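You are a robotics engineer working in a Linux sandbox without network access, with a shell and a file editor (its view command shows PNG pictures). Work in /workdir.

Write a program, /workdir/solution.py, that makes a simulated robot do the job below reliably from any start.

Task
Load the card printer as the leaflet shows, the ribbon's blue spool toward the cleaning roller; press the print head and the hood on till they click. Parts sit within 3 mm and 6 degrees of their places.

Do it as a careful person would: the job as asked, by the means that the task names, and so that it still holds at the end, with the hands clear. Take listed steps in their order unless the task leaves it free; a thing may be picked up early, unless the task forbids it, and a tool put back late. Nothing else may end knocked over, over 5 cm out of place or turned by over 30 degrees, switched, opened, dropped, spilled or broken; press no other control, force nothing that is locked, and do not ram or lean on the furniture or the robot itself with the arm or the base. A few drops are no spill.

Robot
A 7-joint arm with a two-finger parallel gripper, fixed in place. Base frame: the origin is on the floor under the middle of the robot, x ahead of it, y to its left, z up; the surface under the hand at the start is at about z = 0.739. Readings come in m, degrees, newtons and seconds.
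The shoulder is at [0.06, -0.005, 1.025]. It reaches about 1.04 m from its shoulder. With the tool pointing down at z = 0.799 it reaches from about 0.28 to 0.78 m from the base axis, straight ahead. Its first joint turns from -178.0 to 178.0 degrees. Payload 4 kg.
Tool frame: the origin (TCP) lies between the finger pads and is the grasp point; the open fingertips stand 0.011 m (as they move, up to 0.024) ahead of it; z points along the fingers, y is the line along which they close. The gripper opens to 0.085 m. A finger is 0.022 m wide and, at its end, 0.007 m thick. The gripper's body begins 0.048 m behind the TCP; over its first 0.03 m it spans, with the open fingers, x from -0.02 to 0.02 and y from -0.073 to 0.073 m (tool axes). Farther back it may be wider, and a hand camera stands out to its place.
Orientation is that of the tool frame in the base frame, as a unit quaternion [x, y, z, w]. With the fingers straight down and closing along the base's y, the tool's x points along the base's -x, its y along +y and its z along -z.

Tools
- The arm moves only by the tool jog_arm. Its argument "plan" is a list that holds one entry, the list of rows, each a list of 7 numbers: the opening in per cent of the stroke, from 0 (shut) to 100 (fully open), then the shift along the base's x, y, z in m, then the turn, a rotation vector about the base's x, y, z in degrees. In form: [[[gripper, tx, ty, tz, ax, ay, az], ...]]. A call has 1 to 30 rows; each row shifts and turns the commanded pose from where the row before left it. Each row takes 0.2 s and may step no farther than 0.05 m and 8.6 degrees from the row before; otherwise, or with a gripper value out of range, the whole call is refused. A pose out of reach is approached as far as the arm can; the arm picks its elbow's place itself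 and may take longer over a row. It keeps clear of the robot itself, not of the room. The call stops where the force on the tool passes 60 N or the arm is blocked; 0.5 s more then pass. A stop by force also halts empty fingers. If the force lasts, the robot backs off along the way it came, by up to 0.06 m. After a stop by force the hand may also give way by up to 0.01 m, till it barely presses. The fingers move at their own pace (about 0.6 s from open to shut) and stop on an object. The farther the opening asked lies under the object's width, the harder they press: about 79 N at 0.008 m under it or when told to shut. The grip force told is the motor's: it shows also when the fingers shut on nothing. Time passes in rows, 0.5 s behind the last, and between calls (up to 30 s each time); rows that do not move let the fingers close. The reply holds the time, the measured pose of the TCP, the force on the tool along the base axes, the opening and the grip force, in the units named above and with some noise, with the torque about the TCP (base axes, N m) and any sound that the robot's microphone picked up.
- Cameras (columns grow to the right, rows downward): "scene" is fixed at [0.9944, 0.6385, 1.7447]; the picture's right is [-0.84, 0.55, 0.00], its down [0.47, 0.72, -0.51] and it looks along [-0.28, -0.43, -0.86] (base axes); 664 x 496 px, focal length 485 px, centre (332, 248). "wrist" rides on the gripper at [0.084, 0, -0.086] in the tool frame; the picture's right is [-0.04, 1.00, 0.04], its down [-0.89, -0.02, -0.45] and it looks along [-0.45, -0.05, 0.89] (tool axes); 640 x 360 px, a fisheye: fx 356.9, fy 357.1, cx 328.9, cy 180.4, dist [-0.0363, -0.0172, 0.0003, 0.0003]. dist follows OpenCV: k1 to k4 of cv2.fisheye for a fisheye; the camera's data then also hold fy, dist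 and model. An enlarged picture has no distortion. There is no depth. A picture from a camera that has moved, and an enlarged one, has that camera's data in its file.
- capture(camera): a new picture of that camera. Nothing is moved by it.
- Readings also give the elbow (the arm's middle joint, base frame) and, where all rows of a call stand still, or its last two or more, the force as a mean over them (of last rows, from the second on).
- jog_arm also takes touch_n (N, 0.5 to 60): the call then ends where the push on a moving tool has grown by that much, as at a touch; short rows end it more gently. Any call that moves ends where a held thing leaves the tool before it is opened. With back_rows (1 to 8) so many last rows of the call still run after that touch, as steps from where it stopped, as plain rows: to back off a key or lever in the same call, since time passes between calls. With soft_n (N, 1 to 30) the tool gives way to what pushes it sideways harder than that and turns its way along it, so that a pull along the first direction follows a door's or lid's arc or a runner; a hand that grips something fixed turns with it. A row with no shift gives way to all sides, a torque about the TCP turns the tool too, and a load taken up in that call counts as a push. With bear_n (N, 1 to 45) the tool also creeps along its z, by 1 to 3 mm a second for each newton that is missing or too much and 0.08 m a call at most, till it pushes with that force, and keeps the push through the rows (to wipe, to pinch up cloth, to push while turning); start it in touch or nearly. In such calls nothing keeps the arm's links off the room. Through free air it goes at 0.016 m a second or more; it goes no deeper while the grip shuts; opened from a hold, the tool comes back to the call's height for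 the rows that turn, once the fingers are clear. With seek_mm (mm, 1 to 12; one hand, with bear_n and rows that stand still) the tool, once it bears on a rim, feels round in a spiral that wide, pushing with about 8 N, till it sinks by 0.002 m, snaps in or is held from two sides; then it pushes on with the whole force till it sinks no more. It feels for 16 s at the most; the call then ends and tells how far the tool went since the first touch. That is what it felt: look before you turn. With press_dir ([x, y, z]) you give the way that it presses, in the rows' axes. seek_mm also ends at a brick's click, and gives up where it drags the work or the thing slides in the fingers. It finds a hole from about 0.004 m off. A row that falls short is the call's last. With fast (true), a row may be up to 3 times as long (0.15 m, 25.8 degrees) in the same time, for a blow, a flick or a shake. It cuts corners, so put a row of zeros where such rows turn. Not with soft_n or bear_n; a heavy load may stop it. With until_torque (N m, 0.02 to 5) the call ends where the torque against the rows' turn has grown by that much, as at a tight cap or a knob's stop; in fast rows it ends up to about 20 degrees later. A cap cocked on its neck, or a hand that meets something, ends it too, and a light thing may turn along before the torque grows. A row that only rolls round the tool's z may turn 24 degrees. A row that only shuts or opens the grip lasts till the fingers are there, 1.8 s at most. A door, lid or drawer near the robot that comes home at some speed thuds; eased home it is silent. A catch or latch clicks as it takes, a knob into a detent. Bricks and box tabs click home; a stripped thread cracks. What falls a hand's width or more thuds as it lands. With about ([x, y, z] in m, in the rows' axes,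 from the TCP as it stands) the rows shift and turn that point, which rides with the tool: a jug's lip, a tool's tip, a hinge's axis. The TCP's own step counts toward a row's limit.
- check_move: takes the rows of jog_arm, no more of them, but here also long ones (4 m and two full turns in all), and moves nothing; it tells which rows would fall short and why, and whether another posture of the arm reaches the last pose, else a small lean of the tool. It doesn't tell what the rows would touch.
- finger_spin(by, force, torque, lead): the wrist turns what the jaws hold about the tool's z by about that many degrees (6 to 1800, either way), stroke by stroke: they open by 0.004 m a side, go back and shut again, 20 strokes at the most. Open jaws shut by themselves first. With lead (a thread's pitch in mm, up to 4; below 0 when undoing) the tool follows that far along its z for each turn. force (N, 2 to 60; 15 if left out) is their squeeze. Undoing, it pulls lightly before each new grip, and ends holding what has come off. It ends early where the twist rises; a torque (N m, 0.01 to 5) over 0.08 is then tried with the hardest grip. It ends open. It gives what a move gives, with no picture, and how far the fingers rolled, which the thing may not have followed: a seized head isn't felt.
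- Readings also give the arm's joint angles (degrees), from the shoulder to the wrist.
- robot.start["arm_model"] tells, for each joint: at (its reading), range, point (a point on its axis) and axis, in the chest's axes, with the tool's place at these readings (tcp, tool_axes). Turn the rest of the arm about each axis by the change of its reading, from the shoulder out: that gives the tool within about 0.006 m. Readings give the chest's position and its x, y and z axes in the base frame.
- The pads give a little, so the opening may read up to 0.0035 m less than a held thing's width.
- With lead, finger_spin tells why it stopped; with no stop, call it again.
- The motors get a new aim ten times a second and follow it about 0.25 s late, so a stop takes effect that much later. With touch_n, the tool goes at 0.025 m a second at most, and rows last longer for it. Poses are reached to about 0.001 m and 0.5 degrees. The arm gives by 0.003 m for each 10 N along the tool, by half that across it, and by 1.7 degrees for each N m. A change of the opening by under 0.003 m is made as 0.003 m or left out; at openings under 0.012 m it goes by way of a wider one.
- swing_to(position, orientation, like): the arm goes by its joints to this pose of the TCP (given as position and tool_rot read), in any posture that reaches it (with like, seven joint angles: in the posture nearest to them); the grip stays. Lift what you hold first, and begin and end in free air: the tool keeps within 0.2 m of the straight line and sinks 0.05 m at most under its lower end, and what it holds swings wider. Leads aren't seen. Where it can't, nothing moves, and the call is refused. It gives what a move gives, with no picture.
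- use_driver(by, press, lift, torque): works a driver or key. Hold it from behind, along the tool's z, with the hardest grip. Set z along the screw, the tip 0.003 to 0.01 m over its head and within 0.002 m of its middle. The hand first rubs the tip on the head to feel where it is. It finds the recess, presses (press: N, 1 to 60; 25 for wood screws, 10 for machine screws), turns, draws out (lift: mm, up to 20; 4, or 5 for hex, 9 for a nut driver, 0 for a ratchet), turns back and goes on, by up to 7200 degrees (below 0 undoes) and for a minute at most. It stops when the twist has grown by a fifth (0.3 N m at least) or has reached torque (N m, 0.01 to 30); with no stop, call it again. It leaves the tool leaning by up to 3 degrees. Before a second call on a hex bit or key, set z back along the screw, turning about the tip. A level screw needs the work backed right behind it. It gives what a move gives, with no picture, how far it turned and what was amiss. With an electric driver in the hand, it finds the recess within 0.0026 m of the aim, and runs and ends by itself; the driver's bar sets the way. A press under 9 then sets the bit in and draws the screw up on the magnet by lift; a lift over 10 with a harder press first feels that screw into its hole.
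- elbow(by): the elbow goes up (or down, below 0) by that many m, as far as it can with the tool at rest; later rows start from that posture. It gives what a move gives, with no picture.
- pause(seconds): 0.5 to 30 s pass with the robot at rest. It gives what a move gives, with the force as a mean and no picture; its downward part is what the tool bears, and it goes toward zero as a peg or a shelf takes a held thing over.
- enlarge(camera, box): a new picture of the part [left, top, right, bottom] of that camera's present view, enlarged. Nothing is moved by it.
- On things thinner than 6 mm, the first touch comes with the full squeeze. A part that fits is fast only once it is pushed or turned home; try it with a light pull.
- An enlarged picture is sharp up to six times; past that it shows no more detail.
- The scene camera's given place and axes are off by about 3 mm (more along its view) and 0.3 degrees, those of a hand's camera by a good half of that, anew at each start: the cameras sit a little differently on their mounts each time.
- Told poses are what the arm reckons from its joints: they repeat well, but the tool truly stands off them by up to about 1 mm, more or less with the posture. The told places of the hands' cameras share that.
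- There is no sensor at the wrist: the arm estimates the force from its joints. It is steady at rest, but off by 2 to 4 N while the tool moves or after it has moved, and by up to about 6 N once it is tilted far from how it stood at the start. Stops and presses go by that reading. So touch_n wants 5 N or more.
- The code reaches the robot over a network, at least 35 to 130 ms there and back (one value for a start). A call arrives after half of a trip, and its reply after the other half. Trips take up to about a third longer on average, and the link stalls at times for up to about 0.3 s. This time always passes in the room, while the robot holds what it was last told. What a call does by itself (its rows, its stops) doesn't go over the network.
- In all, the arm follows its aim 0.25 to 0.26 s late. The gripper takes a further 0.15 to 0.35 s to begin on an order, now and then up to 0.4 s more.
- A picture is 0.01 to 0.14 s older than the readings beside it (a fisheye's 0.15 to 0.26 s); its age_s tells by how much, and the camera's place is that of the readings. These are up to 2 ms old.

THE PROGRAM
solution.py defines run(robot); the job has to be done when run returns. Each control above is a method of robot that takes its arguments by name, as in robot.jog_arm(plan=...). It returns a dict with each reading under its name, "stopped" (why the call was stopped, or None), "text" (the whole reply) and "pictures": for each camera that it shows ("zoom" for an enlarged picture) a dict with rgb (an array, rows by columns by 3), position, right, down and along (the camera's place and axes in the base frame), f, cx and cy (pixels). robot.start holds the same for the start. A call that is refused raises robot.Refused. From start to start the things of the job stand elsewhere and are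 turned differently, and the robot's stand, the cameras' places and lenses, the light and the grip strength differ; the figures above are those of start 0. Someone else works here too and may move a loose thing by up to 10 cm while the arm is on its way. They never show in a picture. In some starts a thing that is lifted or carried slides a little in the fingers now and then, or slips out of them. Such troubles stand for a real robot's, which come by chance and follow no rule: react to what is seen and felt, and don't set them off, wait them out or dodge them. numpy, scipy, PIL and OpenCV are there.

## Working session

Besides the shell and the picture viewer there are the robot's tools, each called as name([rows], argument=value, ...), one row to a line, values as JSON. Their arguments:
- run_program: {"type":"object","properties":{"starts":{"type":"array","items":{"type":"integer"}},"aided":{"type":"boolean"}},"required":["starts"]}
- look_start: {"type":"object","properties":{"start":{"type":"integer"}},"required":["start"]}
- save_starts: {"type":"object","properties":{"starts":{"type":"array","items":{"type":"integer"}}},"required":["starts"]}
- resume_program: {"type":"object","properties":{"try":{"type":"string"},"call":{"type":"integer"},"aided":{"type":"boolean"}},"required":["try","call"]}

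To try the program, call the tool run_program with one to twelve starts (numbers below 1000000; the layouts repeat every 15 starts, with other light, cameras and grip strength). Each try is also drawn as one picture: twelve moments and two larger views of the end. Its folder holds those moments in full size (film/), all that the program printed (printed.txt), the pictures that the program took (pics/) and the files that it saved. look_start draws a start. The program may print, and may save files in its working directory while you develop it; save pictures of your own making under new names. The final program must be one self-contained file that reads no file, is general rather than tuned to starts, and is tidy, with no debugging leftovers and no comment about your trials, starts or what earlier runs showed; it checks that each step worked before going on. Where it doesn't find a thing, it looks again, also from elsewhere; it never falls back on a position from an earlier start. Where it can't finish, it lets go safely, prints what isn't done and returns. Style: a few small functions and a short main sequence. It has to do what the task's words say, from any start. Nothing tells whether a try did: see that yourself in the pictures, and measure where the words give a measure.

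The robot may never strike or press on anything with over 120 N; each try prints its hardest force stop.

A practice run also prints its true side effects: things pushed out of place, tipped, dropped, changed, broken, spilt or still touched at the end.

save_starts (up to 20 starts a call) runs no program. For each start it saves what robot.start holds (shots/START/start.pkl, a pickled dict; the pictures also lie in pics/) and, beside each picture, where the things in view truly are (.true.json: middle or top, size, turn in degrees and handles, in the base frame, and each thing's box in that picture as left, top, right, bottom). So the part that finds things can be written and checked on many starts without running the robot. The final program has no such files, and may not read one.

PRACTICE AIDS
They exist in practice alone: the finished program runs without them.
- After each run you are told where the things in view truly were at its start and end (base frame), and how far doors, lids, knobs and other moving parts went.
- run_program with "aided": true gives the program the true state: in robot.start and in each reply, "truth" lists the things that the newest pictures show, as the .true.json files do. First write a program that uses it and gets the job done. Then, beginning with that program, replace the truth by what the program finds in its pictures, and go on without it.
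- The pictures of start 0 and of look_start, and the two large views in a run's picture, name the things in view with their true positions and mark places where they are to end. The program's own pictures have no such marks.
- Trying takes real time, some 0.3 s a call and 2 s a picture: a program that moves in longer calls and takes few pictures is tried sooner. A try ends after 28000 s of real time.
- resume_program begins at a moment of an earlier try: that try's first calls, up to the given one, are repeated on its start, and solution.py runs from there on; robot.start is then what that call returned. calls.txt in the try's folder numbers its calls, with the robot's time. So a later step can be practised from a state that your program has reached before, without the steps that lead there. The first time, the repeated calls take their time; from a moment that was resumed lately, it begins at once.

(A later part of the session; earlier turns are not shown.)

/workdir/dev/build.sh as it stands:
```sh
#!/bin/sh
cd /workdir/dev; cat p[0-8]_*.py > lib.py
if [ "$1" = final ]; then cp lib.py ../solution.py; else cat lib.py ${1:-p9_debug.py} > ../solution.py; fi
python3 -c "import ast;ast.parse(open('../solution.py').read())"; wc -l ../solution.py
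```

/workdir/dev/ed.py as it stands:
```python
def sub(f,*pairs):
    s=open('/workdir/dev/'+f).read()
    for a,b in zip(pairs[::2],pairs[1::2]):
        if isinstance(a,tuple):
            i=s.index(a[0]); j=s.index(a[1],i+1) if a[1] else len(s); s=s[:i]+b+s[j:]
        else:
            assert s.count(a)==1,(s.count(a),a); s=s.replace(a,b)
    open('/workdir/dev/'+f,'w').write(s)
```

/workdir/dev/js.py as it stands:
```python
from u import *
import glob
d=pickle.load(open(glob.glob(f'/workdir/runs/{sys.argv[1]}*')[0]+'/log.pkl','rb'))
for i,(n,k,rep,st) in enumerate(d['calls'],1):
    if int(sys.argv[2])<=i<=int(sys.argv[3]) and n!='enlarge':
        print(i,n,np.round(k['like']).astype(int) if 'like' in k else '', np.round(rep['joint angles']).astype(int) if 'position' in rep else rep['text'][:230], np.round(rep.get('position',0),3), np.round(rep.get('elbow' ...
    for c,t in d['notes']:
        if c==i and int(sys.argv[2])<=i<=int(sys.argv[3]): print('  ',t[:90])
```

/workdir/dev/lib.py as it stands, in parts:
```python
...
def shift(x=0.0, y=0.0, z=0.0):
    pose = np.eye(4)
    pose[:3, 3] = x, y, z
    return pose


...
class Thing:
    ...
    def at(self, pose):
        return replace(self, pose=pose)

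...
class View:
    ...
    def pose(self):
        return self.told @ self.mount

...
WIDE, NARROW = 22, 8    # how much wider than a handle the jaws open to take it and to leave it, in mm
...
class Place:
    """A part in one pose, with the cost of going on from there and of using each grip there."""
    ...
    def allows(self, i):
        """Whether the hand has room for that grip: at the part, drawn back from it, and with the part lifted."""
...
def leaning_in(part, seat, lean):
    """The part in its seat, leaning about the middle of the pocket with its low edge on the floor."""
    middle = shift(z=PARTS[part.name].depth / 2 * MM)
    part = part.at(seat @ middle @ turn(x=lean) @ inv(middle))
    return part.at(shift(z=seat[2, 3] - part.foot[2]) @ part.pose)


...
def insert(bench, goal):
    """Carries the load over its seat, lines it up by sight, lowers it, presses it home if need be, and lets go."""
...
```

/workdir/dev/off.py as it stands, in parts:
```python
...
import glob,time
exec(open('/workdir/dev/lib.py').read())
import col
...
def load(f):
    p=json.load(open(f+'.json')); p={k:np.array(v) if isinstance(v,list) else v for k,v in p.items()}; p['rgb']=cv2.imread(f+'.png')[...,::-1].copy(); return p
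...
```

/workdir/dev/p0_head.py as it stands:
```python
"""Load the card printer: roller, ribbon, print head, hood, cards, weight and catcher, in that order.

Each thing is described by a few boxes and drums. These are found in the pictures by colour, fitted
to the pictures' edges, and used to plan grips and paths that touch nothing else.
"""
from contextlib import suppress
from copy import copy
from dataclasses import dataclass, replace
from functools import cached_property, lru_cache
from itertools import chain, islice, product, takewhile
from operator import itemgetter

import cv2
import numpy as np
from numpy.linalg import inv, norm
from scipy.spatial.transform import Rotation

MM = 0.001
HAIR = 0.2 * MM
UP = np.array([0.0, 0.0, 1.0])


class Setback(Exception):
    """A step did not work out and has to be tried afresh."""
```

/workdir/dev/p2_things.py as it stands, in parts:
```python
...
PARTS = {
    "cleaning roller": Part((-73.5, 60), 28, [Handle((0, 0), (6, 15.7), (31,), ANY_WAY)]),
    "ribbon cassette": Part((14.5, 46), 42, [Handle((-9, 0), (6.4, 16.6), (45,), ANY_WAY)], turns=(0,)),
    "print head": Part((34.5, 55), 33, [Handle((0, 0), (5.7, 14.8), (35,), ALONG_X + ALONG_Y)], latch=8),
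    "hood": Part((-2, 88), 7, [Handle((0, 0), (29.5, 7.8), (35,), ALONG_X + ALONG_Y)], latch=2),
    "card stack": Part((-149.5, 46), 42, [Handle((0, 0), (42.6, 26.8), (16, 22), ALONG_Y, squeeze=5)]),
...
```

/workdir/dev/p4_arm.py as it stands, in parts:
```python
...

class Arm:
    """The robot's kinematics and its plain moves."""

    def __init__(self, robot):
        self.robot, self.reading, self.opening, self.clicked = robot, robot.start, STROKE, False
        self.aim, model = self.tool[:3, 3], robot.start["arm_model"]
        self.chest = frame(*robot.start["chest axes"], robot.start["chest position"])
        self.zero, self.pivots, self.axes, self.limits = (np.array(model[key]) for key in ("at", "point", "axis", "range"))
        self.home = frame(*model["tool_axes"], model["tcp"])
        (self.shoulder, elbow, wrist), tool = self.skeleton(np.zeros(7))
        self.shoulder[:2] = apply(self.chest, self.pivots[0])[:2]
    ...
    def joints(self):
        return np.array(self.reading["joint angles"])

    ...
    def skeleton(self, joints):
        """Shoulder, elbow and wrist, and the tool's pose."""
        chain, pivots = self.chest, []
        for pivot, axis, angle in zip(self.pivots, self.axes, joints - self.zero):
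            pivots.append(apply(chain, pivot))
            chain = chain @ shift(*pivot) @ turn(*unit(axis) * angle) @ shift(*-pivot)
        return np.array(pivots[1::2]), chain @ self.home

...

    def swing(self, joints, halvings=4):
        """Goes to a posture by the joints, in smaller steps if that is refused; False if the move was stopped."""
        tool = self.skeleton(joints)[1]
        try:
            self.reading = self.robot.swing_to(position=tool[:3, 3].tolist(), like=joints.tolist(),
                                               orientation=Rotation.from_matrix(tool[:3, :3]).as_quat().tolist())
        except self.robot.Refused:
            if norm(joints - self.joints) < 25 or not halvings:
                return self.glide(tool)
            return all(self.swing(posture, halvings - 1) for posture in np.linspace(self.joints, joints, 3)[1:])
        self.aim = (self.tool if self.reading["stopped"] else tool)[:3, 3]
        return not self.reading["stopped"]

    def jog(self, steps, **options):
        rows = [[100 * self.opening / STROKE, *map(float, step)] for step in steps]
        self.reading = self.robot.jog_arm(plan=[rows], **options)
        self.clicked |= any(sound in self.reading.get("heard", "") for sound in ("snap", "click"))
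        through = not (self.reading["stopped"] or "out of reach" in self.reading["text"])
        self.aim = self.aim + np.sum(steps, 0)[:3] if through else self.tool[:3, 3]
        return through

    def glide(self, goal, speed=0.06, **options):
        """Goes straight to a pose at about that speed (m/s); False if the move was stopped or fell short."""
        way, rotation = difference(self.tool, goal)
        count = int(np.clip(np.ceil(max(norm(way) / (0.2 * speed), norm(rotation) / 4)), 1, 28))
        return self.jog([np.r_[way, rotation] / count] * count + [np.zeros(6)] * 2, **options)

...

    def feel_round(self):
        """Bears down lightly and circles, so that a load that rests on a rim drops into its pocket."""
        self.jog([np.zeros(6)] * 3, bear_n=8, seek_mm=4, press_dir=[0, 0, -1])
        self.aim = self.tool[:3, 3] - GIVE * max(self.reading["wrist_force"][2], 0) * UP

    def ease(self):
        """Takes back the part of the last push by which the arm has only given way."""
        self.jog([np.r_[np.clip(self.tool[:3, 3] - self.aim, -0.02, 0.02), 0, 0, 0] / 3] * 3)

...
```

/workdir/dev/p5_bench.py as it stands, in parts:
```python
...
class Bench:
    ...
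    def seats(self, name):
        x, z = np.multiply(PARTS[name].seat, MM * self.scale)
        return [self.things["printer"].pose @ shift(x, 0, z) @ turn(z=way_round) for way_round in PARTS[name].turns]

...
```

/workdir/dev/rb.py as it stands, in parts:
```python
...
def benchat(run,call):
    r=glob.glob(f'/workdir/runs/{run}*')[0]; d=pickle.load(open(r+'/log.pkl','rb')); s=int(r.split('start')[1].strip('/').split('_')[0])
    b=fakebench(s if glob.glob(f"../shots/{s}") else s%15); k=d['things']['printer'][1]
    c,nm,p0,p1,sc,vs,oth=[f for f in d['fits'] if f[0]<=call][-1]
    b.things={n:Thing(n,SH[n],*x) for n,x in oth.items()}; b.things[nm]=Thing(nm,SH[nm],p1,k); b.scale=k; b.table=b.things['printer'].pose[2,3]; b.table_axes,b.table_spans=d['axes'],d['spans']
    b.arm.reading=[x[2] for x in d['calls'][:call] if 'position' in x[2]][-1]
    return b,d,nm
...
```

```bash
cd /workdir/dev; export OMP_NUM_THREADS=1; cat > /tmp/q2.py <<'E'
import sys; sys.path.insert(0,'/workdir/dev')
from rb import *
ks=[]
for r in sorted(glob.glob('/workdir/runs/0[23]*/log.pkl')):
    d=pickle.load(open(r,'rb'))
    if 'printer' in d['things']: P,k=d['things']['printer']; ks.append((int(r.split('start')[1].split('/')[0].split('_')[0])%15,round(k,3),round(P[2,3],3)))
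for l in range(15): print(l,sorted({(float(k),float(z)) for a,k,z in ks if a==l})[::2])
b,d,nm=benchat('033_start55',382); T0=dict(b.things); k0=b.scale
for dk,dz,dr in product((-.01,0,.01),(-.01,.01),(-.004,.004,.01)):
    P=T0['printer']; k=k0+dk; b.scale=k; b.things['printer']=replace(P,scale=k,pose=shift(dr*.87,dr*.5,dz)@P.pose); b.table=P.pose[2,3]+dz
    for n in PARTS: b.things[n]=replace(T0[n],scale=k,pose=b.seats(n)[0])
    p=b.things[nm]; c=0
    for seat in b.seats(nm)[:1]:
      for lean in PARTS[nm].leans:
        Q=Place(b,leaning_in(p,seat,lean),NARROW,0,exact=True)
        c+=sum(np.isfinite(Q.efforts[i]) and Q.allows(i) for i,g in enumerate(Q.grips))
    print((dk,dz,dr),c,end='; ',flush=True)
E
python3 /tmp/q2.py
```

```text
0 [(1.015, 0.74)]
1 [(0.934, 0.742), (0.935, 0.742)]
2 [(1.025, 0.741), (1.027, 0.741)]
3 [(1.01, 0.744)]
4 [(0.991, 0.734)]
5 [(0.954, 0.736)]
6 [(1.021, 0.748), (1.026, 0.749)]
7 [(1.004, 0.733), (1.006, 0.733)]
8 [(0.93, 0.745)]
9 [(0.954, 0.745), (0.955, 0.745)]
10 [(1.02, 0.735), (1.021, 0.735), (1.023, 0.735)]
11 [(0.94, 0.73)]
12 [(0.931, 0.748)]
13 [(0.938, 0.74)]
14 [(1.015, 0.735)]
(-0.01, -0.01, -0.004) 23; (-0.01, -0.01, 0.004) 12; (-0.01, -0.01, 0.01) 5; (-0.01, 0.01, -0.004) 16; (-0.01, 0.01, 0.004) 5; (-0.01, 0.01, 0.01) 5; (0, -0.01, -0.004) 16; (0, -0.01, 0.004) 6; (0, -0.01, 0.01) 5; (0, 0.01, -0.004) 14; (0, 0.01, 0.004) 5; (0, 0.01, 0.01) 5; (0.01, -0.01, -0.004) 14; (0.01, -0.01, 0.004) 5; (0.01, -0.01, 0.01) 5; (0.01, 0.01, -0.004) 14; (0.01, 0.01, 0.004) 5; (0.01, 0.01, 0.01) 5; 
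```

```bash
cd /workdir/dev; export OMP_NUM_THREADS=1; python3 tr.py 033_start52 130 182 | cut -c1-140 | grep -v "swing<"; echo; python3 tr.py 033_start54 286 315 | cut -c1-140 | grep -v "swing<"
```

```text
131 settle<travel [0.0 0.0 0.0] g52 [444.8 -275.5 807.3] F[0.1 1.3 -3.7] gap51.9/0 
   fit print head [42] 0.58 [-1.3 0.7 0.0] [-0.0 -0.0 -1.1]
133 glide<pick [-34.6 -17.7 -47.7] g52 [409.8 -293.0 759.5] F[0.9 -0.9 -2.0] gap51.9/0 
   fit print head [43] 0.52 [-0.1 -0.4 0.0] [0.0 -0.0 0.3]
135 glide<pick [0.2 -0.4 0.1] g52 [409.9 -293.0 759.6] F[0.2 -1.8 -1.9] gap51.9/0 
136 settle<set_jaws [0.0 0.0 0.0] g18 [410.8 -293.7 759.8] F[1.3 -2.2 -2.6] gap30.4/97 
137 glide<rise [0.0 0.0 35.0] g18 [410.1 -293.6 795.1] F[0.7 0.6 -3.3] gap29.9/98 
144 settle<travel [0.0 0.0 0.0] g18 [564.1 215.7 915.4] F[-2.5 0.6 1.9] gap29.9/98 
   fit print head [45, 46] 0.58 [2.6 -5.9 -0.7] [-5.3 -2.9 -0.5]
   146 SIGHT in hand [3.35 0.77 5.97] [-0.06 5.86 0.37] printer [-0.17 -0.12] 0.07
147 glide<insert [1.5 -0.1 -1.6] g18 [565.9 216.0 913.9] F[-1.0 0.5 0.5] gap29.9/98 
148 glide<insert [-0.3 -0.4 -25.1] g18 [565.2 215.8 888.7] F[0.0 -0.3 0.3] gap29.9/97 
   fit print head [47, 48] 0.30 [0.9 -0.4 1.7] [-3.2 -0.5 0.6]
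   150 SIGHT in hand [ 1.77 -1.07 -0.41] [-0.11 2.88 -1.11] printer [0.15 0.06] -0.09
151 glide<line_up [0.2 -2.8 -1.6] g18 [566.0 212.9 887.6] F[-1.2 -0.1 1.2] gap29.9/97 
152 glide<line_up [-0.6 0.1 -0.5] g18 [564.7 213.1 886.2] F[-0.9 -0.3 -1.0] gap29.9/98 
153 glide<line_up [0.7 -0.1 0.9] g18 [565.5 212.3 887.2] F[-1.0 -0.3 -1.5] gap29.9/98 
154 glide<line_up [-0.1 0.7 -0.1] g18 [565.3 213.4 886.9] F[-1.6 -0.3 0.1] gap29.9/97 
155 glide<lower [0.1 -0.4 -40.8] g18 [566.2 213.8 870.2] F[0.4 -0.1 2.5] gap29.9/98 stopped in row 10: the force on the tool changed by as m
156 glide<press [0.3 0.0 -2.6] g18 [566.3 213.8 870.2] F[-0.2 0.1 7.2] gap29.9/97 
157 glide<press [0.2 0.0 -1.5] g18 [566.3 213.8 870.1] F[-0.4 0.0 8.6] gap29.9/98 
158 glide<press [0.2 0.0 -1.5] g18 [566.5 213.9 869.9] F[-1.1 -0.2 11.5] gap29.9/98 
159 ease<goes_home [-0.4 0.0 5.3] g18 [566.1 213.6 870.5] F[-0.6 0.1 2.1] gap29.9/97 
160 feel_round<lower [0.0 0.0 0.0] g18 [567.2 214.8 864.4] F[-1.9 -0.6 0.9] gap29.9/98 stopped in row 3: it sank and bears again, or is held
161 glide<press [-0.1 0.2 -1.5] g18 [567.3 214.8 864.4] F[-2.0 -0.9 3.4] gap29.9/98 
162 glide<press [-0.1 -0.1 -2.3] g18 [567.2 215.0 864.3] F[-3.3 -1.2 8.4] gap29.9/98 
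163 glide<press [-0.3 -0.2 -1.5] g18 [567.2 215.0 864.3] F[-3.9 -1.3 10.2] gap29.9/97 
164 glide<press [-0.4 -0.2 -1.5] g18 [567.0 215.0 864.2] F[-3.6 -0.9 13.2] gap29.9/97 
165 ease<goes_home [0.7 0.5 6.9] g18 [567.2 215.0 864.2] F[-1.5 -1.3 1.8] gap29.9/97 
166 glide<insert [-1.8 -2.0 23.9] g18 [567.5 214.0 865.0] F[-2.7 -2.2 -0.1] gap29.9/98 stopped in row 2: the force on the tool changed by as
167 settle<recover [0.0 0.0 0.0] g18 [567.4 214.1 865.0] F[-3.1 -2.6 0.7] gap29.9/97 
173 settle<travel [0.0 0.0 0.0] g18 [414.4 -292.3 793.4] F[-0.1 0.3 -2.4] gap29.9/97 
   fit print head [49, 50] 0.37 [-5.2 1.7 0.5] [-0.9 0.0 -1.8]
   175 SIGHT in hand [-3.17 -3.73 2.59] [ 0.79 -0.39 1.82] printer [0. 0.] 0.00
176 glide<set_down [4.1 -2.1 -17.8] g18 [418.0 -293.5 775.0] F[1.8 -0.3 -3.8] gap29.9/98 
177 glide<set_down [0.5 -0.9 -20.9] g18 [418.6 -294.2 762.6] F[-0.3 0.7 -3.4] gap29.9/98 stopped in row 7: the force on the tool changed by 
178 ease<let_go [0.0 0.0 0.0] g18 [418.8 -294.4 763.0] F[-0.4 0.6 -3.3] gap29.9/98 
179 settle<set_jaws [0.0 0.0 0.0] g52 [418.8 -294.3 763.0] F[-0.6 0.4 -2.7] gap51.7/0 
180 glide<let_go [39.7 17.8 41.3] g52 [457.6 -275.7 804.3] F[0.0 -1.0 -1.9] gap51.7/0 
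182 settle<travel [0.0 0.0 0.0] g52 [390.3 -309.4 941.0] F[-1.1 1.4 0.3] gap51.7/0 

   fit card weight [81, 82] 0.66 [0.6 0.3 -3.3] [0.7 -1.6 -3.9]
   287 SIGHT in hand [0.34 0.24 3.13] [-0.09 1.36 4.05] printer [ 0.11 -0.6 ] -0.01
288 glide<insert [0.8 -1.3 -1.8] g9 [649.1 -33.4 893.9] F[-0.2 0.1 -1.2] gap20.4/78 
289 glide<insert [-0.3 0.5 -24.4] g9 [648.9 -32.1 870.1] F[-0.7 0.6 -0.9] gap20.4/78 
   fit card weight [83, 84] 0.60 [0.3 0.8 0.0] [-1.0 0.6 0.3]
   291 SIGHT in hand [ 0.51 -0.31 -0.16] [-0.61 -1.18 -0.37] printer [-0.1 0.2] 0.02
292 glide<line_up [-1.0 -1.8 -1.8] g9 [647.5 -34.3 868.6] F[-0.9 -1.1 -0.6] gap20.4/78 
293 glide<line_up [0.4 0.4 -0.3] g9 [648.3 -33.1 868.0] F[-0.3 -0.2 0.1] gap20.4/78 
294 glide<line_up [-0.4 -0.8 0.3] g9 [647.8 -34.2 868.6] F[0.6 -0.6 -0.2] gap20.4/78 
295 glide<lower [0.1 0.3 -12.3] g9 [648.4 -33.9 861.0] F[-2.8 0.1 8.6] gap20.4/78 
296 glide<press [-0.6 0.1 -1.5] g9 [648.3 -33.9 860.9] F[-1.9 0.2 9.5] gap20.4/78 
297 glide<press [-0.4 0.1 -1.5] g9 [648.2 -33.9 860.9] F[-1.2 1.0 10.8] gap20.4/77 
298 ease<goes_home [1.1 0.2 7.9] g9 [648.5 -34.1 861.3] F[0.6 0.3 1.3] gap20.4/78 
299 feel_round<lower [0.0 0.0 0.0] g9 [647.9 -34.0 860.8] F[5.5 10.5 5.9] gap20.4/77 
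300 ease<goes_home [0.0 0.0 1.8] g9 [647.5 -34.2 861.2] F[6.4 10.7 3.5] gap20.4/78 
301 ease<let_go [-0.4 -0.2 0.4] g9 [647.4 -34.2 861.2] F[6.3 10.6 3.8] gap20.4/77 
302 settle<set_jaws [0.0 0.0 0.0] g28 [647.4 -34.2 861.3] F[-0.4 -0.4 0.7] gap28.5/0 
303 glide<let_go [-0.2 -1.2 60.0] g28 [642.6 -45.3 918.3] F[-1.8 0.0 1.5] gap28.5/0 
   fit printer [85, 86] 0.69 [-0.4 0.0 -0.0] [-0.0 -0.0 -0.1]
   fit card weight [85, 86] 0.65 [1.3 0.6 3.4] [1.3 0.1 -0.6]
306 settle<recover [0.0 0.0 0.0] g28 [642.5 -45.3 918.0] F[-1.7 0.0 1.5] gap28.5/0 
307 ease<let_go [-4.8 -9.9 -3.2] g28 [638.3 -55.0 914.6] F[1.0 0.6 0.6] gap28.5/0 
308 settle<set_jaws [0.0 0.0 0.0] g36 [638.3 -55.0 914.6] F[1.1 0.5 0.5] gap36.3/0 
309 glide<let_go [0.4 -0.4 60.0] g36 [638.2 -55.7 974.4] F[-0.2 -0.3 0.3] gap36.3/0 
311 settle<travel [0.0 0.0 0.0] g36 [607.8 -24.5 1033.8] F[-0.3 -0.6 0.2] gap36.3/0 
   fit card weight [87, 88] 0.72 [-1.0 -0.6 0.2] [0.3 0.7 0.7]
315 settle<travel [0.0 0.0 0.0] g36 [601.0 -158.5 1062.3] F[-2.0 -0.6 1.5] gap36.3/0 
```

```bash
cd /workdir/dev; export OMP_NUM_THREADS=1; python3 js.py 033_start54 298 309; python3 - <<'E'
import pickle,re,glob,numpy as np
d=pickle.load(open('/workdir/runs/033_start54/log.pkl','rb'))
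print(d['calls'][298][2]['text'][-330:]); print(d['calls'][302][2]['text'])
for r in sorted(glob.glob('/workdir/runs/0[23]*/log.pkl'))[-34:]:
    d=pickle.load(open(r,'rb')); o=[]; p=None; sk=0
    for i,c in enumerate(d['calls'],1):
        if 'seek_mm' in c[1]: sk=i
        if 'position' not in c[2]: continue
        q=np.array(c[2]['position'])
        if c[0]=='jog_arm' and p is not None and not c[2]['stopped'] and c[3][2] in('let_go','pick','insert','rise','line_up') and c[3][1]=='glide':
            e=(q-p-np.sum(c[1]['plan'][0],0)[1:4])*1e3
            if np.linalg.norm(e[:2])>3: o.append(f"{i}:{c[3][2]}{e.round().astype(int).tolist()} j4/6 {c[2]['joint angles'][3]:.0f}/{c[2]['joint angles'][5]:.0f}{' SEEK' if i-sk<12 and sk else ''}")
        p=q
    if o: print(r[14:26],*o[:5])
E
```

```text
298 jog_arm  [-4 48 -2 69  1 64 33] [ 0.648 -0.034  0.861] [ 0.37 -0.03  1.31] 
299 jog_arm  [-5 47 -2 70  1 63 34] [ 0.648 -0.034  0.861] [ 0.37 -0.03  1.31] 
300 jog_arm  [-5 47 -2 70  1 63 34] [ 0.648 -0.034  0.861] [ 0.37 -0.03  1.31] 
301 jog_arm  [-5 47 -2 70  1 63 34] [ 0.647 -0.034  0.861] [ 0.37 -0.03  1.31] 
302 jog_arm  [-5 47 -2 70  1 63 34] [ 0.647 -0.034  0.861] [ 0.37 -0.03  1.31] 
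303 jog_arm  [-6 44 -2 66  1 71 35] [ 0.643 -0.045  0.918] [ 0.35 -0.04  1.33] 
306 jog_arm  [-6 44 -2 66  1 71 35] [ 0.642 -0.045  0.918] [ 0.35 -0.04  1.33] 
307 jog_arm  [-7 43 -2 67  1 70 36] [ 0.638 -0.055  0.915] [ 0.34 -0.04  1.33] 
308 jog_arm  [-7 43 -2 67  1 70 36] [ 0.638 -0.055  0.915] [ 0.35 -0.04  1.33] 
309 jog_arm  [-7 41 -2 60  1 79 36] [ 0.638 -0.056  0.974] [ 0.33 -0.04  1.34] 
77.2
joint angles: [-5.2, 47.0, -2.4, 69.8, 0.9, 63.1, 34.2]
elbow: [0.3661, -0.0329, 1.3121]
joints allow a turn about the tool's z of: [240.0, -170.0]
the tool went since the first touch: [-0.0005, -0.0001, -0.0002]
chest position: [-0.0001, 0.0003, 1.0248]
chest axes: [[1.0, 0.0, 0.0], [0.0, 1.0, -0.0003], [0.0, 0.0003, 1.0]]
t: 606.2
position: [0.6426, -0.0453, 0.9183]
tool_rot: [0.964, 0.265, -0.002, -0.004]
wrist_force: [-1.8, 0.0, 1.5]
mean force: [-1.52, -0.05, 1.52]
torque: [0.0, -0.22, -0.1]
finger_gap: 0.0285
gripper_force: 0.0
joint angles: [-5.9, 43.5, -2.3, 65.5, 1.3, 71.3, 34.6]
elbow: [0.348, -0.035, 1.3302]
joints allow a turn about the tool's z of: [240.0, -160.0]
chest position: [-0.0001, 0.0001, 1.0248]
chest axes: [[1.0, 0.0, 0.0], [0.0, 1.0, 0.0], [0.0, 0.0, 1.0]]
028_start31/ 408:let_go[-5, 2, -6] j4/6 47/79 SEEK
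028_start32/ 495:let_go[1, 4, -3] j4/6 29/95 SEEK 539:let_go[1, -6, -2] j4/6 68/64 SEEK
028_start37/ 277:let_go[-5, -9, -4] j4/6 65/69 SEEK
029_start45/ 267:let_go[1, 9, -3] j4/6 56/72 SEEK
032_start47/ 284:let_go[-2, 2, -3] j4/6 70/63 SEEK
033_start51/ 383:let_go[0, -9, -2] j4/6 84/64 SEEK
033_start53/ 302:let_go[-2, -6, -3] j4/6 84/61 SEEK
033_start54/ 303:let_go[-5, -10, -3] j4/6 66/71 SEEK
033_start55/ 402:insert[-3, -2, 26] j4/6 2/75 405:line_up[-6, -2, 22] j4/6 5/74 406:line_up[-7, -3, 18] j4/6 3/75 407:line_up[-9, -2, 10] j4/6 2/76 408:line_up[-10, -2, 7] j4/6 2/76
```

```bash
cd /workdir; cat > solution.py <<'E'
import numpy as np
def run(robot):
    def j(g,*rows,**k):
        r=robot.jog_arm(plan=[[[g/.85,*(np.array(x)/1e3).tolist(),0,0,0] for x in rows]],**k); print(g,np.sum(rows,0),np.round(np.array(r['position'])*1e3,1),r['wrist_force'],r['stopped']); return r
    Z=(0,0,0)
    print(robot.start['position'],robot.start['wrist_force'])
    j(9,Z,Z,Z); j(9,*[(0,0,.6)]*3); j(60,Z,Z,Z); j(60,Z,Z,Z); j(60,(0,0,.5),Z,Z); j(60,(0,0,2),Z,Z); j(60,(0,0,5),Z,Z); j(60,(0,0,12),Z,Z); j(60,*[(0,0,12)]*3,Z,Z)
E
```

```text
(no output)
```

resume_program(try="033_start54", call=299)

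```text
start 54: the program ran to its end; ended at 612 s after 9 calls; force stops 0; side effects: none; picture: runs/034_start54/film.png
truly, at the start (base frame, m): cleaning roller middle [0.663, 0.292, 0.768], turned 86.0 degrees; ribbon cassette middle [0.89, -0.319, 0.776], turned 112.0 degrees; blank card stack middle [0.476, -0.302, 0.763], turned -28.0 degrees; card weight middle [0.574, 0.355, 0.758], turned -156.0 degrees; card catcher middle [0.657, 0.112, 0.762], turned -156.0 degrees; print head middle [0.442, 0.052, 0.753], turned 177.0 degrees; printer hood middle [0.454, -0.568, 0.772], turned 46.0 degrees; card printer middle [0.64, -0.175, 0.79], turned -93.0 degrees
truly, at the end (base frame, m): blank card stack middle [0.648, -0.033, 0.806], turned 87.0 degrees; card weight middle [0.648, -0.033, 0.838], turned 87.0 degrees; card catcher middle [0.657, 0.112, 0.762], turned -156.0 degrees; printer hood middle [0.64, -0.173, 0.856], turned 87.0 degrees; card printer middle [0.64, -0.175, 0.79], turned -93.0 degrees; card printer leaflet middle [0.882, 0.041, 0.879], turned -92.0 degrees; print head rest middle [0.716, 0.221, 0.753], turned -65.0 degrees
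[0.6476, -0.0338, 0.8609] [5.5, 10.5, 5.9]
9 [0 0 0] [647.6 -33.9 861. ] [4.9, 11.0, 6.1] None
9 [0.  0.  1.8] [647.5 -34.2 861.3] [6.3, 10.6, 3.3] None
60 [0 0 0] [647.4 -34.2 861.4] [-0.5, 0.4, 0.0] None
60 [0 0 0] [647.4 -34.2 861.4] [-0.4, 0.4, 0.0] None
60 [0.  0.  0.5] [643.  -44.  857.8] [0.4, -0.6, 0.7] None
60 [0 0 2] [642.6 -44.1 860.3] [-1.3, 0.5, 0.9] None
60 [0 0 5] [642.8 -44.2 864.9] [0.7, 0.6, 0.5] None
60 [ 0  0 12] [643.3 -44.7 876.7] [-0.3, -0.1, 0.7] None
60 [ 0  0 36] [642.6 -44.1 913. ] [-0.3, 0.0, 1.8] None
```

```bash
cd /workdir; cat > solution.py <<'E'
import numpy as np
def run(robot):
    def show(t,r): print(t,np.round(np.array(r['position'])*1e3,1),r['wrist_force'],r['stopped'],r['t']); return r
    def j(g,*rows,**k): return show((g,np.sum(rows,0).tolist()),robot.jog_arm(plan=[[[g/.85,*(np.array(x)/1e3).tolist(),0,0,0] for x in rows]],**k))
    Z=(0,0,0); r=robot.start
    show('swing',robot.swing_to(position=r['position'],orientation=r['tool_rot'],like=r['joint angles']))
    j(9,*[(0,0,.3)]*3); j(60,Z,Z,Z); j(60,(0,0,.5),Z,Z); j(60,(0,0,12),Z,Z)
E
```

```text
(no output)
```

resume_program(try="033_start54", call=299)

```text
start 54: the program ran to its end; ended at 606 s after 5 calls; force stops 0; side effects: the hand isn't clear of cp hood; picture: runs/035_start54/film.png
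truly, at the start (base frame, m): cleaning roller middle [0.663, 0.292, 0.768], turned 86.0 degrees; ribbon cassette middle [0.89, -0.319, 0.776], turned 112.0 degrees; blank card stack middle [0.476, -0.302, 0.763], turned -28.0 degrees; card weight middle [0.574, 0.355, 0.758], turned -156.0 degrees; card catcher middle [0.657, 0.112, 0.762], turned -156.0 degrees; print head middle [0.442, 0.052, 0.753], turned 177.0 degrees; printer hood middle [0.454, -0.568, 0.772], turned 46.0 degrees; card printer middle [0.64, -0.175, 0.79], turned -93.0 degrees
truly, at the end (base frame, m): blank card stack middle [0.648, -0.033, 0.806], turned 87.0 degrees; card weight middle [0.648, -0.033, 0.838], turned 87.0 degrees; card catcher middle [0.657, 0.112, 0.762], turned -156.0 degrees; printer hood middle [0.64, -0.173, 0.856], turned 87.0 degrees; card printer middle [0.64, -0.175, 0.79], turned -93.0 degrees; card printer leaflet middle [0.882, 0.041, 0.879], turned -92.0 degrees; print head rest middle [0.716, 0.221, 0.753], turned -65.0 degrees
swing [647.5 -33.8 860.9] [-0.2, 0.1, 1.4] None 600.4
(9, [0.0, 0.0, 0.8999999999999999]) [647.5 -33.9 861.1] [-0.1, -0.2, -0.6] None 601.6
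(60, [0, 0, 0]) [647.6 -33.9 862.2] [-0.4, 0.4, 0.5] None 603.4
(60, [0.0, 0.0, 0.5]) [647.7 -33.9 862.3] [-0.5, 0.3, 0.6] None 604.6
(60, [0, 0, 12]) [647.1 -33.9 874.5] [1.1, -1.2, 1.7] None 605.8
```

```bash
cd /workdir/dev; python3 - <<'E'
from ed import sub
sub('p4_arm.py',('GIVE =','\n\nclass Arm'),'',
('    def swing(self','    def jog('),'''    def swing_to(self, tool, joints):
        self.reading = self.robot.swing_to(position=tool[:3, 3].tolist(), like=joints.tolist(),
                                           orientation=Rotation.from_matrix(tool[:3, :3]).as_quat().tolist())
        self.aim = (self.tool if self.reading["stopped"] else tool)[:3, 3]
        return not self.reading["stopped"]

    def swing(self, joints, halvings=4):
        """Goes to a posture by the joints, in smaller steps if that is refused; False if the move was stopped."""
        tool = self.skeleton(joints)[1]
        with suppress(self.robot.Refused):
            return self.swing_to(tool, joints)
        if norm(joints - self.joints) < 25 or not halvings:
            return self.glide(tool)
        return all(self.swing(posture, halvings - 1) for posture in np.linspace(self.joints, joints, 3)[1:])

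''',
('    def feel_round','    def ease'),'''    def feel_round(self):
        """Bears down lightly and circles, so that a load on a rim drops into its pocket; then aims where it stands."""
        self.jog([np.zeros(6)] * 3, bear_n=8, seek_mm=4, press_dir=[0, 0, -1])
        with suppress(self.robot.Refused):
            self.swing_to(self.tool, self.joints)

''')
E
./build.sh; head -8 p4_arm.py; grep -n GIVE p*.py
```

```text
1537 ../solution.py
# ---------------------------------------------------------------- the arm

STROKE = 85
LINK_ROOM = (0.066, 0.058, 0.052)   # kept free round the axes of the upper arm, the forearm and the wrist


class Arm:
    """The robot's kinematics and its plain moves."""
```

run_program(starts=[55,56,57,58,59,60], aided=true)

```text
start 55: the program ran to its end; ended at 817 s after 288 calls; force stops 0; side effects: none; picture: runs/036_start55/film.png
truly, at the start (base frame, m): cleaning roller middle [0.516, 0.036, 0.76], turned -122.0 degrees; ribbon cassette middle [0.72, 0.749, 0.769], turned 80.0 degrees; blank card stack middle [0.643, -0.138, 0.754], turned 144.0 degrees; card weight middle [0.708, 0.594, 0.749], turned -132.0 degrees; card catcher middle [0.507, 0.236, 0.753], turned 60.0 degrees; print head middle [0.417, -0.12, 0.744], turned 10.0 degrees; printer hood middle [0.42, 0.532, 0.764], turned -109.0 degrees; card printer leaflet middle [0.346, 0.174, 0.862], turned 86.0 degrees; print head rest middle [0.523, -0.077, 0.744], turned 92.0 degrees; card printer middle [0.699, 0.266, 0.783], turned 64.0 degrees
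truly, at the end (base frame, m): cleaning roller middle [0.667, 0.199, 0.822], turned -115.0 degrees; ribbon cassette middle [0.785, 0.703, 0.769], turned 79.0 degrees; blank card stack middle [0.643, -0.138, 0.754], turned 144.0 degrees; card weight middle [0.708, 0.594, 0.749], turned -132.0 degrees; card catcher middle [0.507, 0.236, 0.753], turned 60.0 degrees; print head middle [0.417, -0.12, 0.744], turned 10.0 degrees; printer hood middle [0.42, 0.532, 0.764], turned -109.0 degrees; card printer middle [0.699, 0.266, 0.783], turned 64.0 degrees; card printer leaflet middle [0.346, 0.174, 0.862], turned 86.0 degrees
ribbon cassette: it no longer lies where it was seen
ribbon cassette: it can't be reached
ribbon cassette: it can't be reached
ribbon cassette: it can't be reached
ribbon cassette: it can't be reached
ribbon cassette: it can't be reached
ribbon cassette: it can't be reached
ribbon cassette: it can't be reached
Not done: ribbon cassette, print head, hood, card stack, card weight, card catcher
AUDIT roller 1,-1,1/1,0 ssette 416,114,-46/15,0  stack -235,-127,-47/80,0 weight 451,136,-86/-16,0 atcher -267,159,-16/-4,0 t head -506,84,-75/-54,88 hood 119,367,-90/7,0 leaflet 5/-1 leant [] seeks [] maxF 8

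start 56: the program ran to its end; ended at 869 s after 404 calls; force stops 0; side effects: none; picture: runs/036_start56/film.png
truly, at the start (base frame, m): cleaning roller middle [0.771, -0.027, 0.753], turned 82.0 degrees; ribbon cassette middle [0.673, 0.763, 0.761], turned -35.0 degrees; blank card stack middle [0.76, 0.034, 0.748], turned 6.0 degrees; card weight middle [0.549, 0.604, 0.743], turned -132.0 degrees; card catcher middle [0.489, 0.13, 0.747], turned 111.0 degrees; print head middle [0.601, -0.137, 0.739], turned -1.0 degrees; printer hood middle [0.384, 0.549, 0.757], turned -151.0 degrees; card printer leaflet middle [0.312, 0.181, 0.873], turned 93.0 degrees
truly, at the end (base frame, m): blank card stack middle [0.624, 0.221, 0.791], turned -91.0 degrees; card weight middle [0.624, 0.222, 0.822], turned -90.0 degrees; card catcher middle [0.631, 0.505, 0.762], turned 89.0 degrees; printer hood middle [0.627, 0.36, 0.84], turned 88.0 degrees; card printer middle [0.627, 0.362, 0.775], turned 88.0 degrees; card printer leaflet middle [0.312, 0.181, 0.873], turned 93.0 degrees
ribbon cassette: the arm was stopped on its way: the held thing left the tool; the commanded pose is now the measured one
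card weight: the arm was stopped on its way: the held thing left the tool; the commanded pose is now the measured one
card catcher: it slipped out of the fingers
The printer is loaded.
AUDIT roller 0,-1,0/1,0 ssette 0,-1,-1/1,0  stack 0,-2,-1/1,0 weight 1,-2,0/2,0 atcher 0,1,0/1,0 t head 0,-1,0/0,0 hood 0,0,0/0,0 leaflet 3/-0 leant [] seeks [353] maxF 36

start 57: the program ran to its end; ended at 598 s after 305 calls; force stops 0; side effects: none; picture: runs/036_start57/film.png
truly, at the start (base frame, m): cleaning roller middle [0.464, 0.076, 0.772], turned -83.0 degrees; ribbon cassette middle [0.791, -0.339, 0.78], turned -74.0 degrees; blank card stack middle [0.636, -0.388, 0.767], turned -18.0 degrees; card weight middle [0.457, 0.293, 0.762], turned 5.0 degrees; card catcher middle [0.68, 0.162, 0.766], turned 34.0 degrees; print head middle [0.735, 0.366, 0.758], turned 13.0 degrees; printer hood middle [0.476, -0.522, 0.776], turned 180.0 degrees; card printer middle [0.61, -0.126, 0.793], turned -95.0 degrees
truly, at the end (base frame, m): card weight middle [0.622, 0.013, 0.84], turned -95.0 degrees; card catcher middle [0.598, -0.268, 0.781], turned 85.0 degrees; printer hood middle [0.61, -0.124, 0.858], turned -95.0 degrees; card printer middle [0.61, -0.126, 0.793], turned -95.0 degrees
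The printer is loaded.
AUDIT roller 0,0,0/0,0 ssette 1,0,1/0,0  stack 0,0,1/0,0 weight 0,0,0/0,0 atcher 1,0,1/0,0 t head 0,0,1/0,0 hood 0,0,1/0,0 leaflet 2/-1 leant [] seeks [] maxF 22

start 58: the program ran to its end; ended at 907 s after 433 calls; force stops 0; side effects: none; picture: runs/036_start58/film.png
truly, at the start (base frame, m): cleaning roller middle [0.676, -0.247, 0.764], turned -1.0 degrees; ribbon cassette middle [0.45, 0.402, 0.771], turned -172.0 degrees; blank card stack middle [0.566, 0.504, 0.758], turned -69.0 degrees; card weight middle [0.778, -0.116, 0.753], turned 103.0 degrees; card catcher middle [0.546, -0.196, 0.757], turned 179.0 degrees; print head middle [0.659, -0.417, 0.749], turned 80.0 degrees; printer hood middle [0.356, 0.257, 0.768], turned -171.0 degrees; card printer middle [0.642, 0.075, 0.785], turned 68.0 degrees; card printer leaflet middle [0.366, -0.116, 0.865], turned 84.0 degrees
truly, at the end (base frame, m): card weight middle [0.591, -0.055, 0.832], turned 68.0 degrees; card catcher middle [0.695, 0.208, 0.772], turned -111.0 degrees; printer hood middle [0.642, 0.073, 0.85], turned 68.0 degrees; card printer middle [0.642, 0.075, 0.785], turned 68.0 degrees
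print head: the arm was stopped on its way: the held thing left the tool; the commanded pose is now the measured one
print head: the arm was stopped on its way: the held thing left the tool; the commanded pose is now the measured one
The printer is loaded.
AUDIT roller 0,-1,0/1,0 ssette 0,-1,-1/0,0  stack -1,-1,-1/0,0 weight 0,-1,0/0,0 atcher 0,1,0/1,0 t head 0,-1,0/1,0 hood 0,-1,0/0,0 leaflet 1/-2 leant [] seeks [] maxF 22

start 59: the program ran to its end; ended at 731 s after 359 calls; force stops 0; side effects: none; picture: runs/036_start59/film.png
truly, at the start (base frame, m): cleaning roller middle [0.398, -0.237, 0.76], turned 110.0 degrees; ribbon cassette middle [0.488, 0.585, 0.768], turned -17.0 degrees; blank card stack middle [0.777, -0.052, 0.754], turned -105.0 degrees; card weight middle [0.619, -0.289, 0.749], turned 79.0 degrees; card catcher middle [0.59, 0.472, 0.753], turned -150.0 degrees; print head middle [0.476, -0.018, 0.744], turned -10.0 degrees; printer hood middle [0.371, 0.426, 0.764], turned -173.0 degrees; card printer leaflet middle [0.321, 0.011, 0.859], turned 96.0 degrees
truly, at the end (base frame, m): blank card stack middle [0.784, 0.128, 0.801], turned 150.0 degrees; card weight middle [0.783, 0.128, 0.834], turned 150.0 degrees; card catcher middle [0.518, 0.281, 0.769], turned -30.0 degrees; printer hood middle [0.654, 0.203, 0.854], turned 150.0 degrees; card printer middle [0.652, 0.204, 0.783], turned 150.0 degrees
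card stack: the arm was stopped on its way: the held thing left the tool; the commanded pose is now the measured one
The printer is loaded.
AUDIT roller 0,0,0/0,0 ssette 0,0,0/0,0  stack -1,0,0/0,0 weight 0,0,0/0,0 atcher 0,0,0/0,0 t head -1,0,0/0,0 hood 0,0,0/0,0 leaflet 5/-7 leant [] seeks [175, 314] maxF 54

start 60: the program ran to its end; ended at 648 s after 319 calls; force stops 0; side effects: none; picture: runs/036_start60/film.png
truly, at the start (base frame, m): cleaning roller middle [0.701, -0.131, 0.765], turned -118.0 degrees; ribbon cassette middle [0.704, 0.598, 0.773], turned -156.0 degrees; blank card stack middle [0.513, -0.125, 0.759], turned 173.0 degrees; card weight middle [0.822, 0.33, 0.754], turned -168.0 degrees; card catcher middle [0.695, -0.294, 0.758], turned 100.0 degrees; print head middle [0.509, 0.018, 0.749], turned -29.0 degrees; printer hood middle [0.469, 0.399, 0.769], turned -129.0 degrees; print head rest middle [0.58, -0.278, 0.749], turned 52.0 degrees
truly, at the end (base frame, m): blank card stack middle [0.724, 0.003, 0.805], turned 108.0 degrees; card weight middle [0.723, 0.003, 0.839], turned 108.0 degrees; card catcher middle [0.629, 0.295, 0.774], turned 108.0 degrees; printer hood middle [0.678, 0.146, 0.858], turned 108.0 degrees; card printer middle [0.677, 0.148, 0.788], turned 108.0 degrees; card printer leaflet middle [0.343, 0.055, 0.863], turned 88.0 degrees
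ribbon cassette: it no longer lies where it was seen
The printer is loaded.
AUDIT roller 0,0,0/-1,0 ssette 0,-1,0/0,0  stack -1,0,-1/0,0 weight 0,1,0/0,0 atcher 0,0,0/0,0 t head -1,-1,1/0,0 hood 0,0,0/0,0 leaflet 2/-2 leant [] seeks [267, 310] maxF 40
```

```bash
cd /workdir/dev; export OMP_NUM_THREADS=1; cat > /tmp/q.py <<'E'
import sys; sys.path.insert(0,'/workdir/dev')
from rb import *
seen=set(); out=[]
for r in sorted(glob.glob('/workdir/runs/0*/log.pkl')):
    try: d=pickle.load(open(r,'rb')); F=d['fits']; N=d['notes']; F[0][6]['printer']
    except Exception: continue
    s=int(r.split('start')[1].split('/')[0].split('_')[0])
    for n in PARTS:
        # first closing on that part
        pl=[c for c,t in N if t.startswith('PLAN '+n)]
        if not pl: continue
        cl=[i for i,c in enumerate(d['calls'],1) if i>pl[0] and len(c)>3 and c[3][2:4]==['rise','pick']]; end=cl[0] if cl else 9999
        f=[x for x in F if x[1]==n and x[0]<end and x[4]>.4]
        if len(f)<2: continue
        a,z=f[0][3][:2,3],f[-1][3][:2,3]
        if norm(a-z)>.03: out.append((round(float(norm(a-(.06,0))),2),round(float(norm(z-(.06,0))-norm(a-(.06,0))),2),s,n[-4:]))
print(sorted(set(out)))
b,d,nm=benchat('036_start55',280); p=b.things['ribbon cassette']; print(p.pose,b.arm.upper,b.arm.fore,b.arm.hand,b.arm.limits.tolist())
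for dr in (0,.005,.01,.015,.02,.03):
    q=p.at(shift(-dr*.72,-dr*.7)@p.pose); P=Place(b,q,WIDE); I=np.flatnonzero(np.isfinite(P.efforts)); print(dr,len(I),sum(map(P.allows,I)))
E
python3 /tmp/q.py
```

```text
[(0.4, -0.08, 25, 'head'), (0.48, -0.05, 52, 'head'), (0.51, -0.06, 38, 'cher'), (0.51, -0.05, 24, 'tack'), (0.51, 0.03, 38, 'cher'), (0.51, 0.06, 39, 'tack'), (0.58, -0.06, 26, 'head'), (0.58, 0.01, 11, 'head'), (0.64, -0.0, 10, 'hood'), (0.72, -0.05, 46, 'ette'), (0.72, 0.01, 31, 'ette'), (0.72, 0.04, 31, 'ette'), (0.72, 0.05, 13, 'head'), (0.72, 0.08, 44, 'ette'), (0.74, 0.05, 2, 'ette'), (0.84, -0.0, 36, 'ette'), (0.88, -0.05, 60, 'ette'), (1.0, 0.01, 55, 'ette')]
[[ 0.1906 -0.9817  0.      0.7837]
 [ 0.9817  0.1906  0.      0.7   ]
 [-0.      0.      1.      0.7356]
 [ 0.      0.      0.      1.    ]] 0.4207376564150007 0.3143401023314576 0.30950043976740327 [[-175.0, 175.0], [-126.0, 126.0], [-175.0, 175.0], [2.0, 145.0], [-175.0, 175.0], [-117.0, 117.0], [-175.0, 175.0]]
0 54 0
0.005 65 0
0.01 79 3
0.015 85 12
0.02 96 22
0.03 115 36
```

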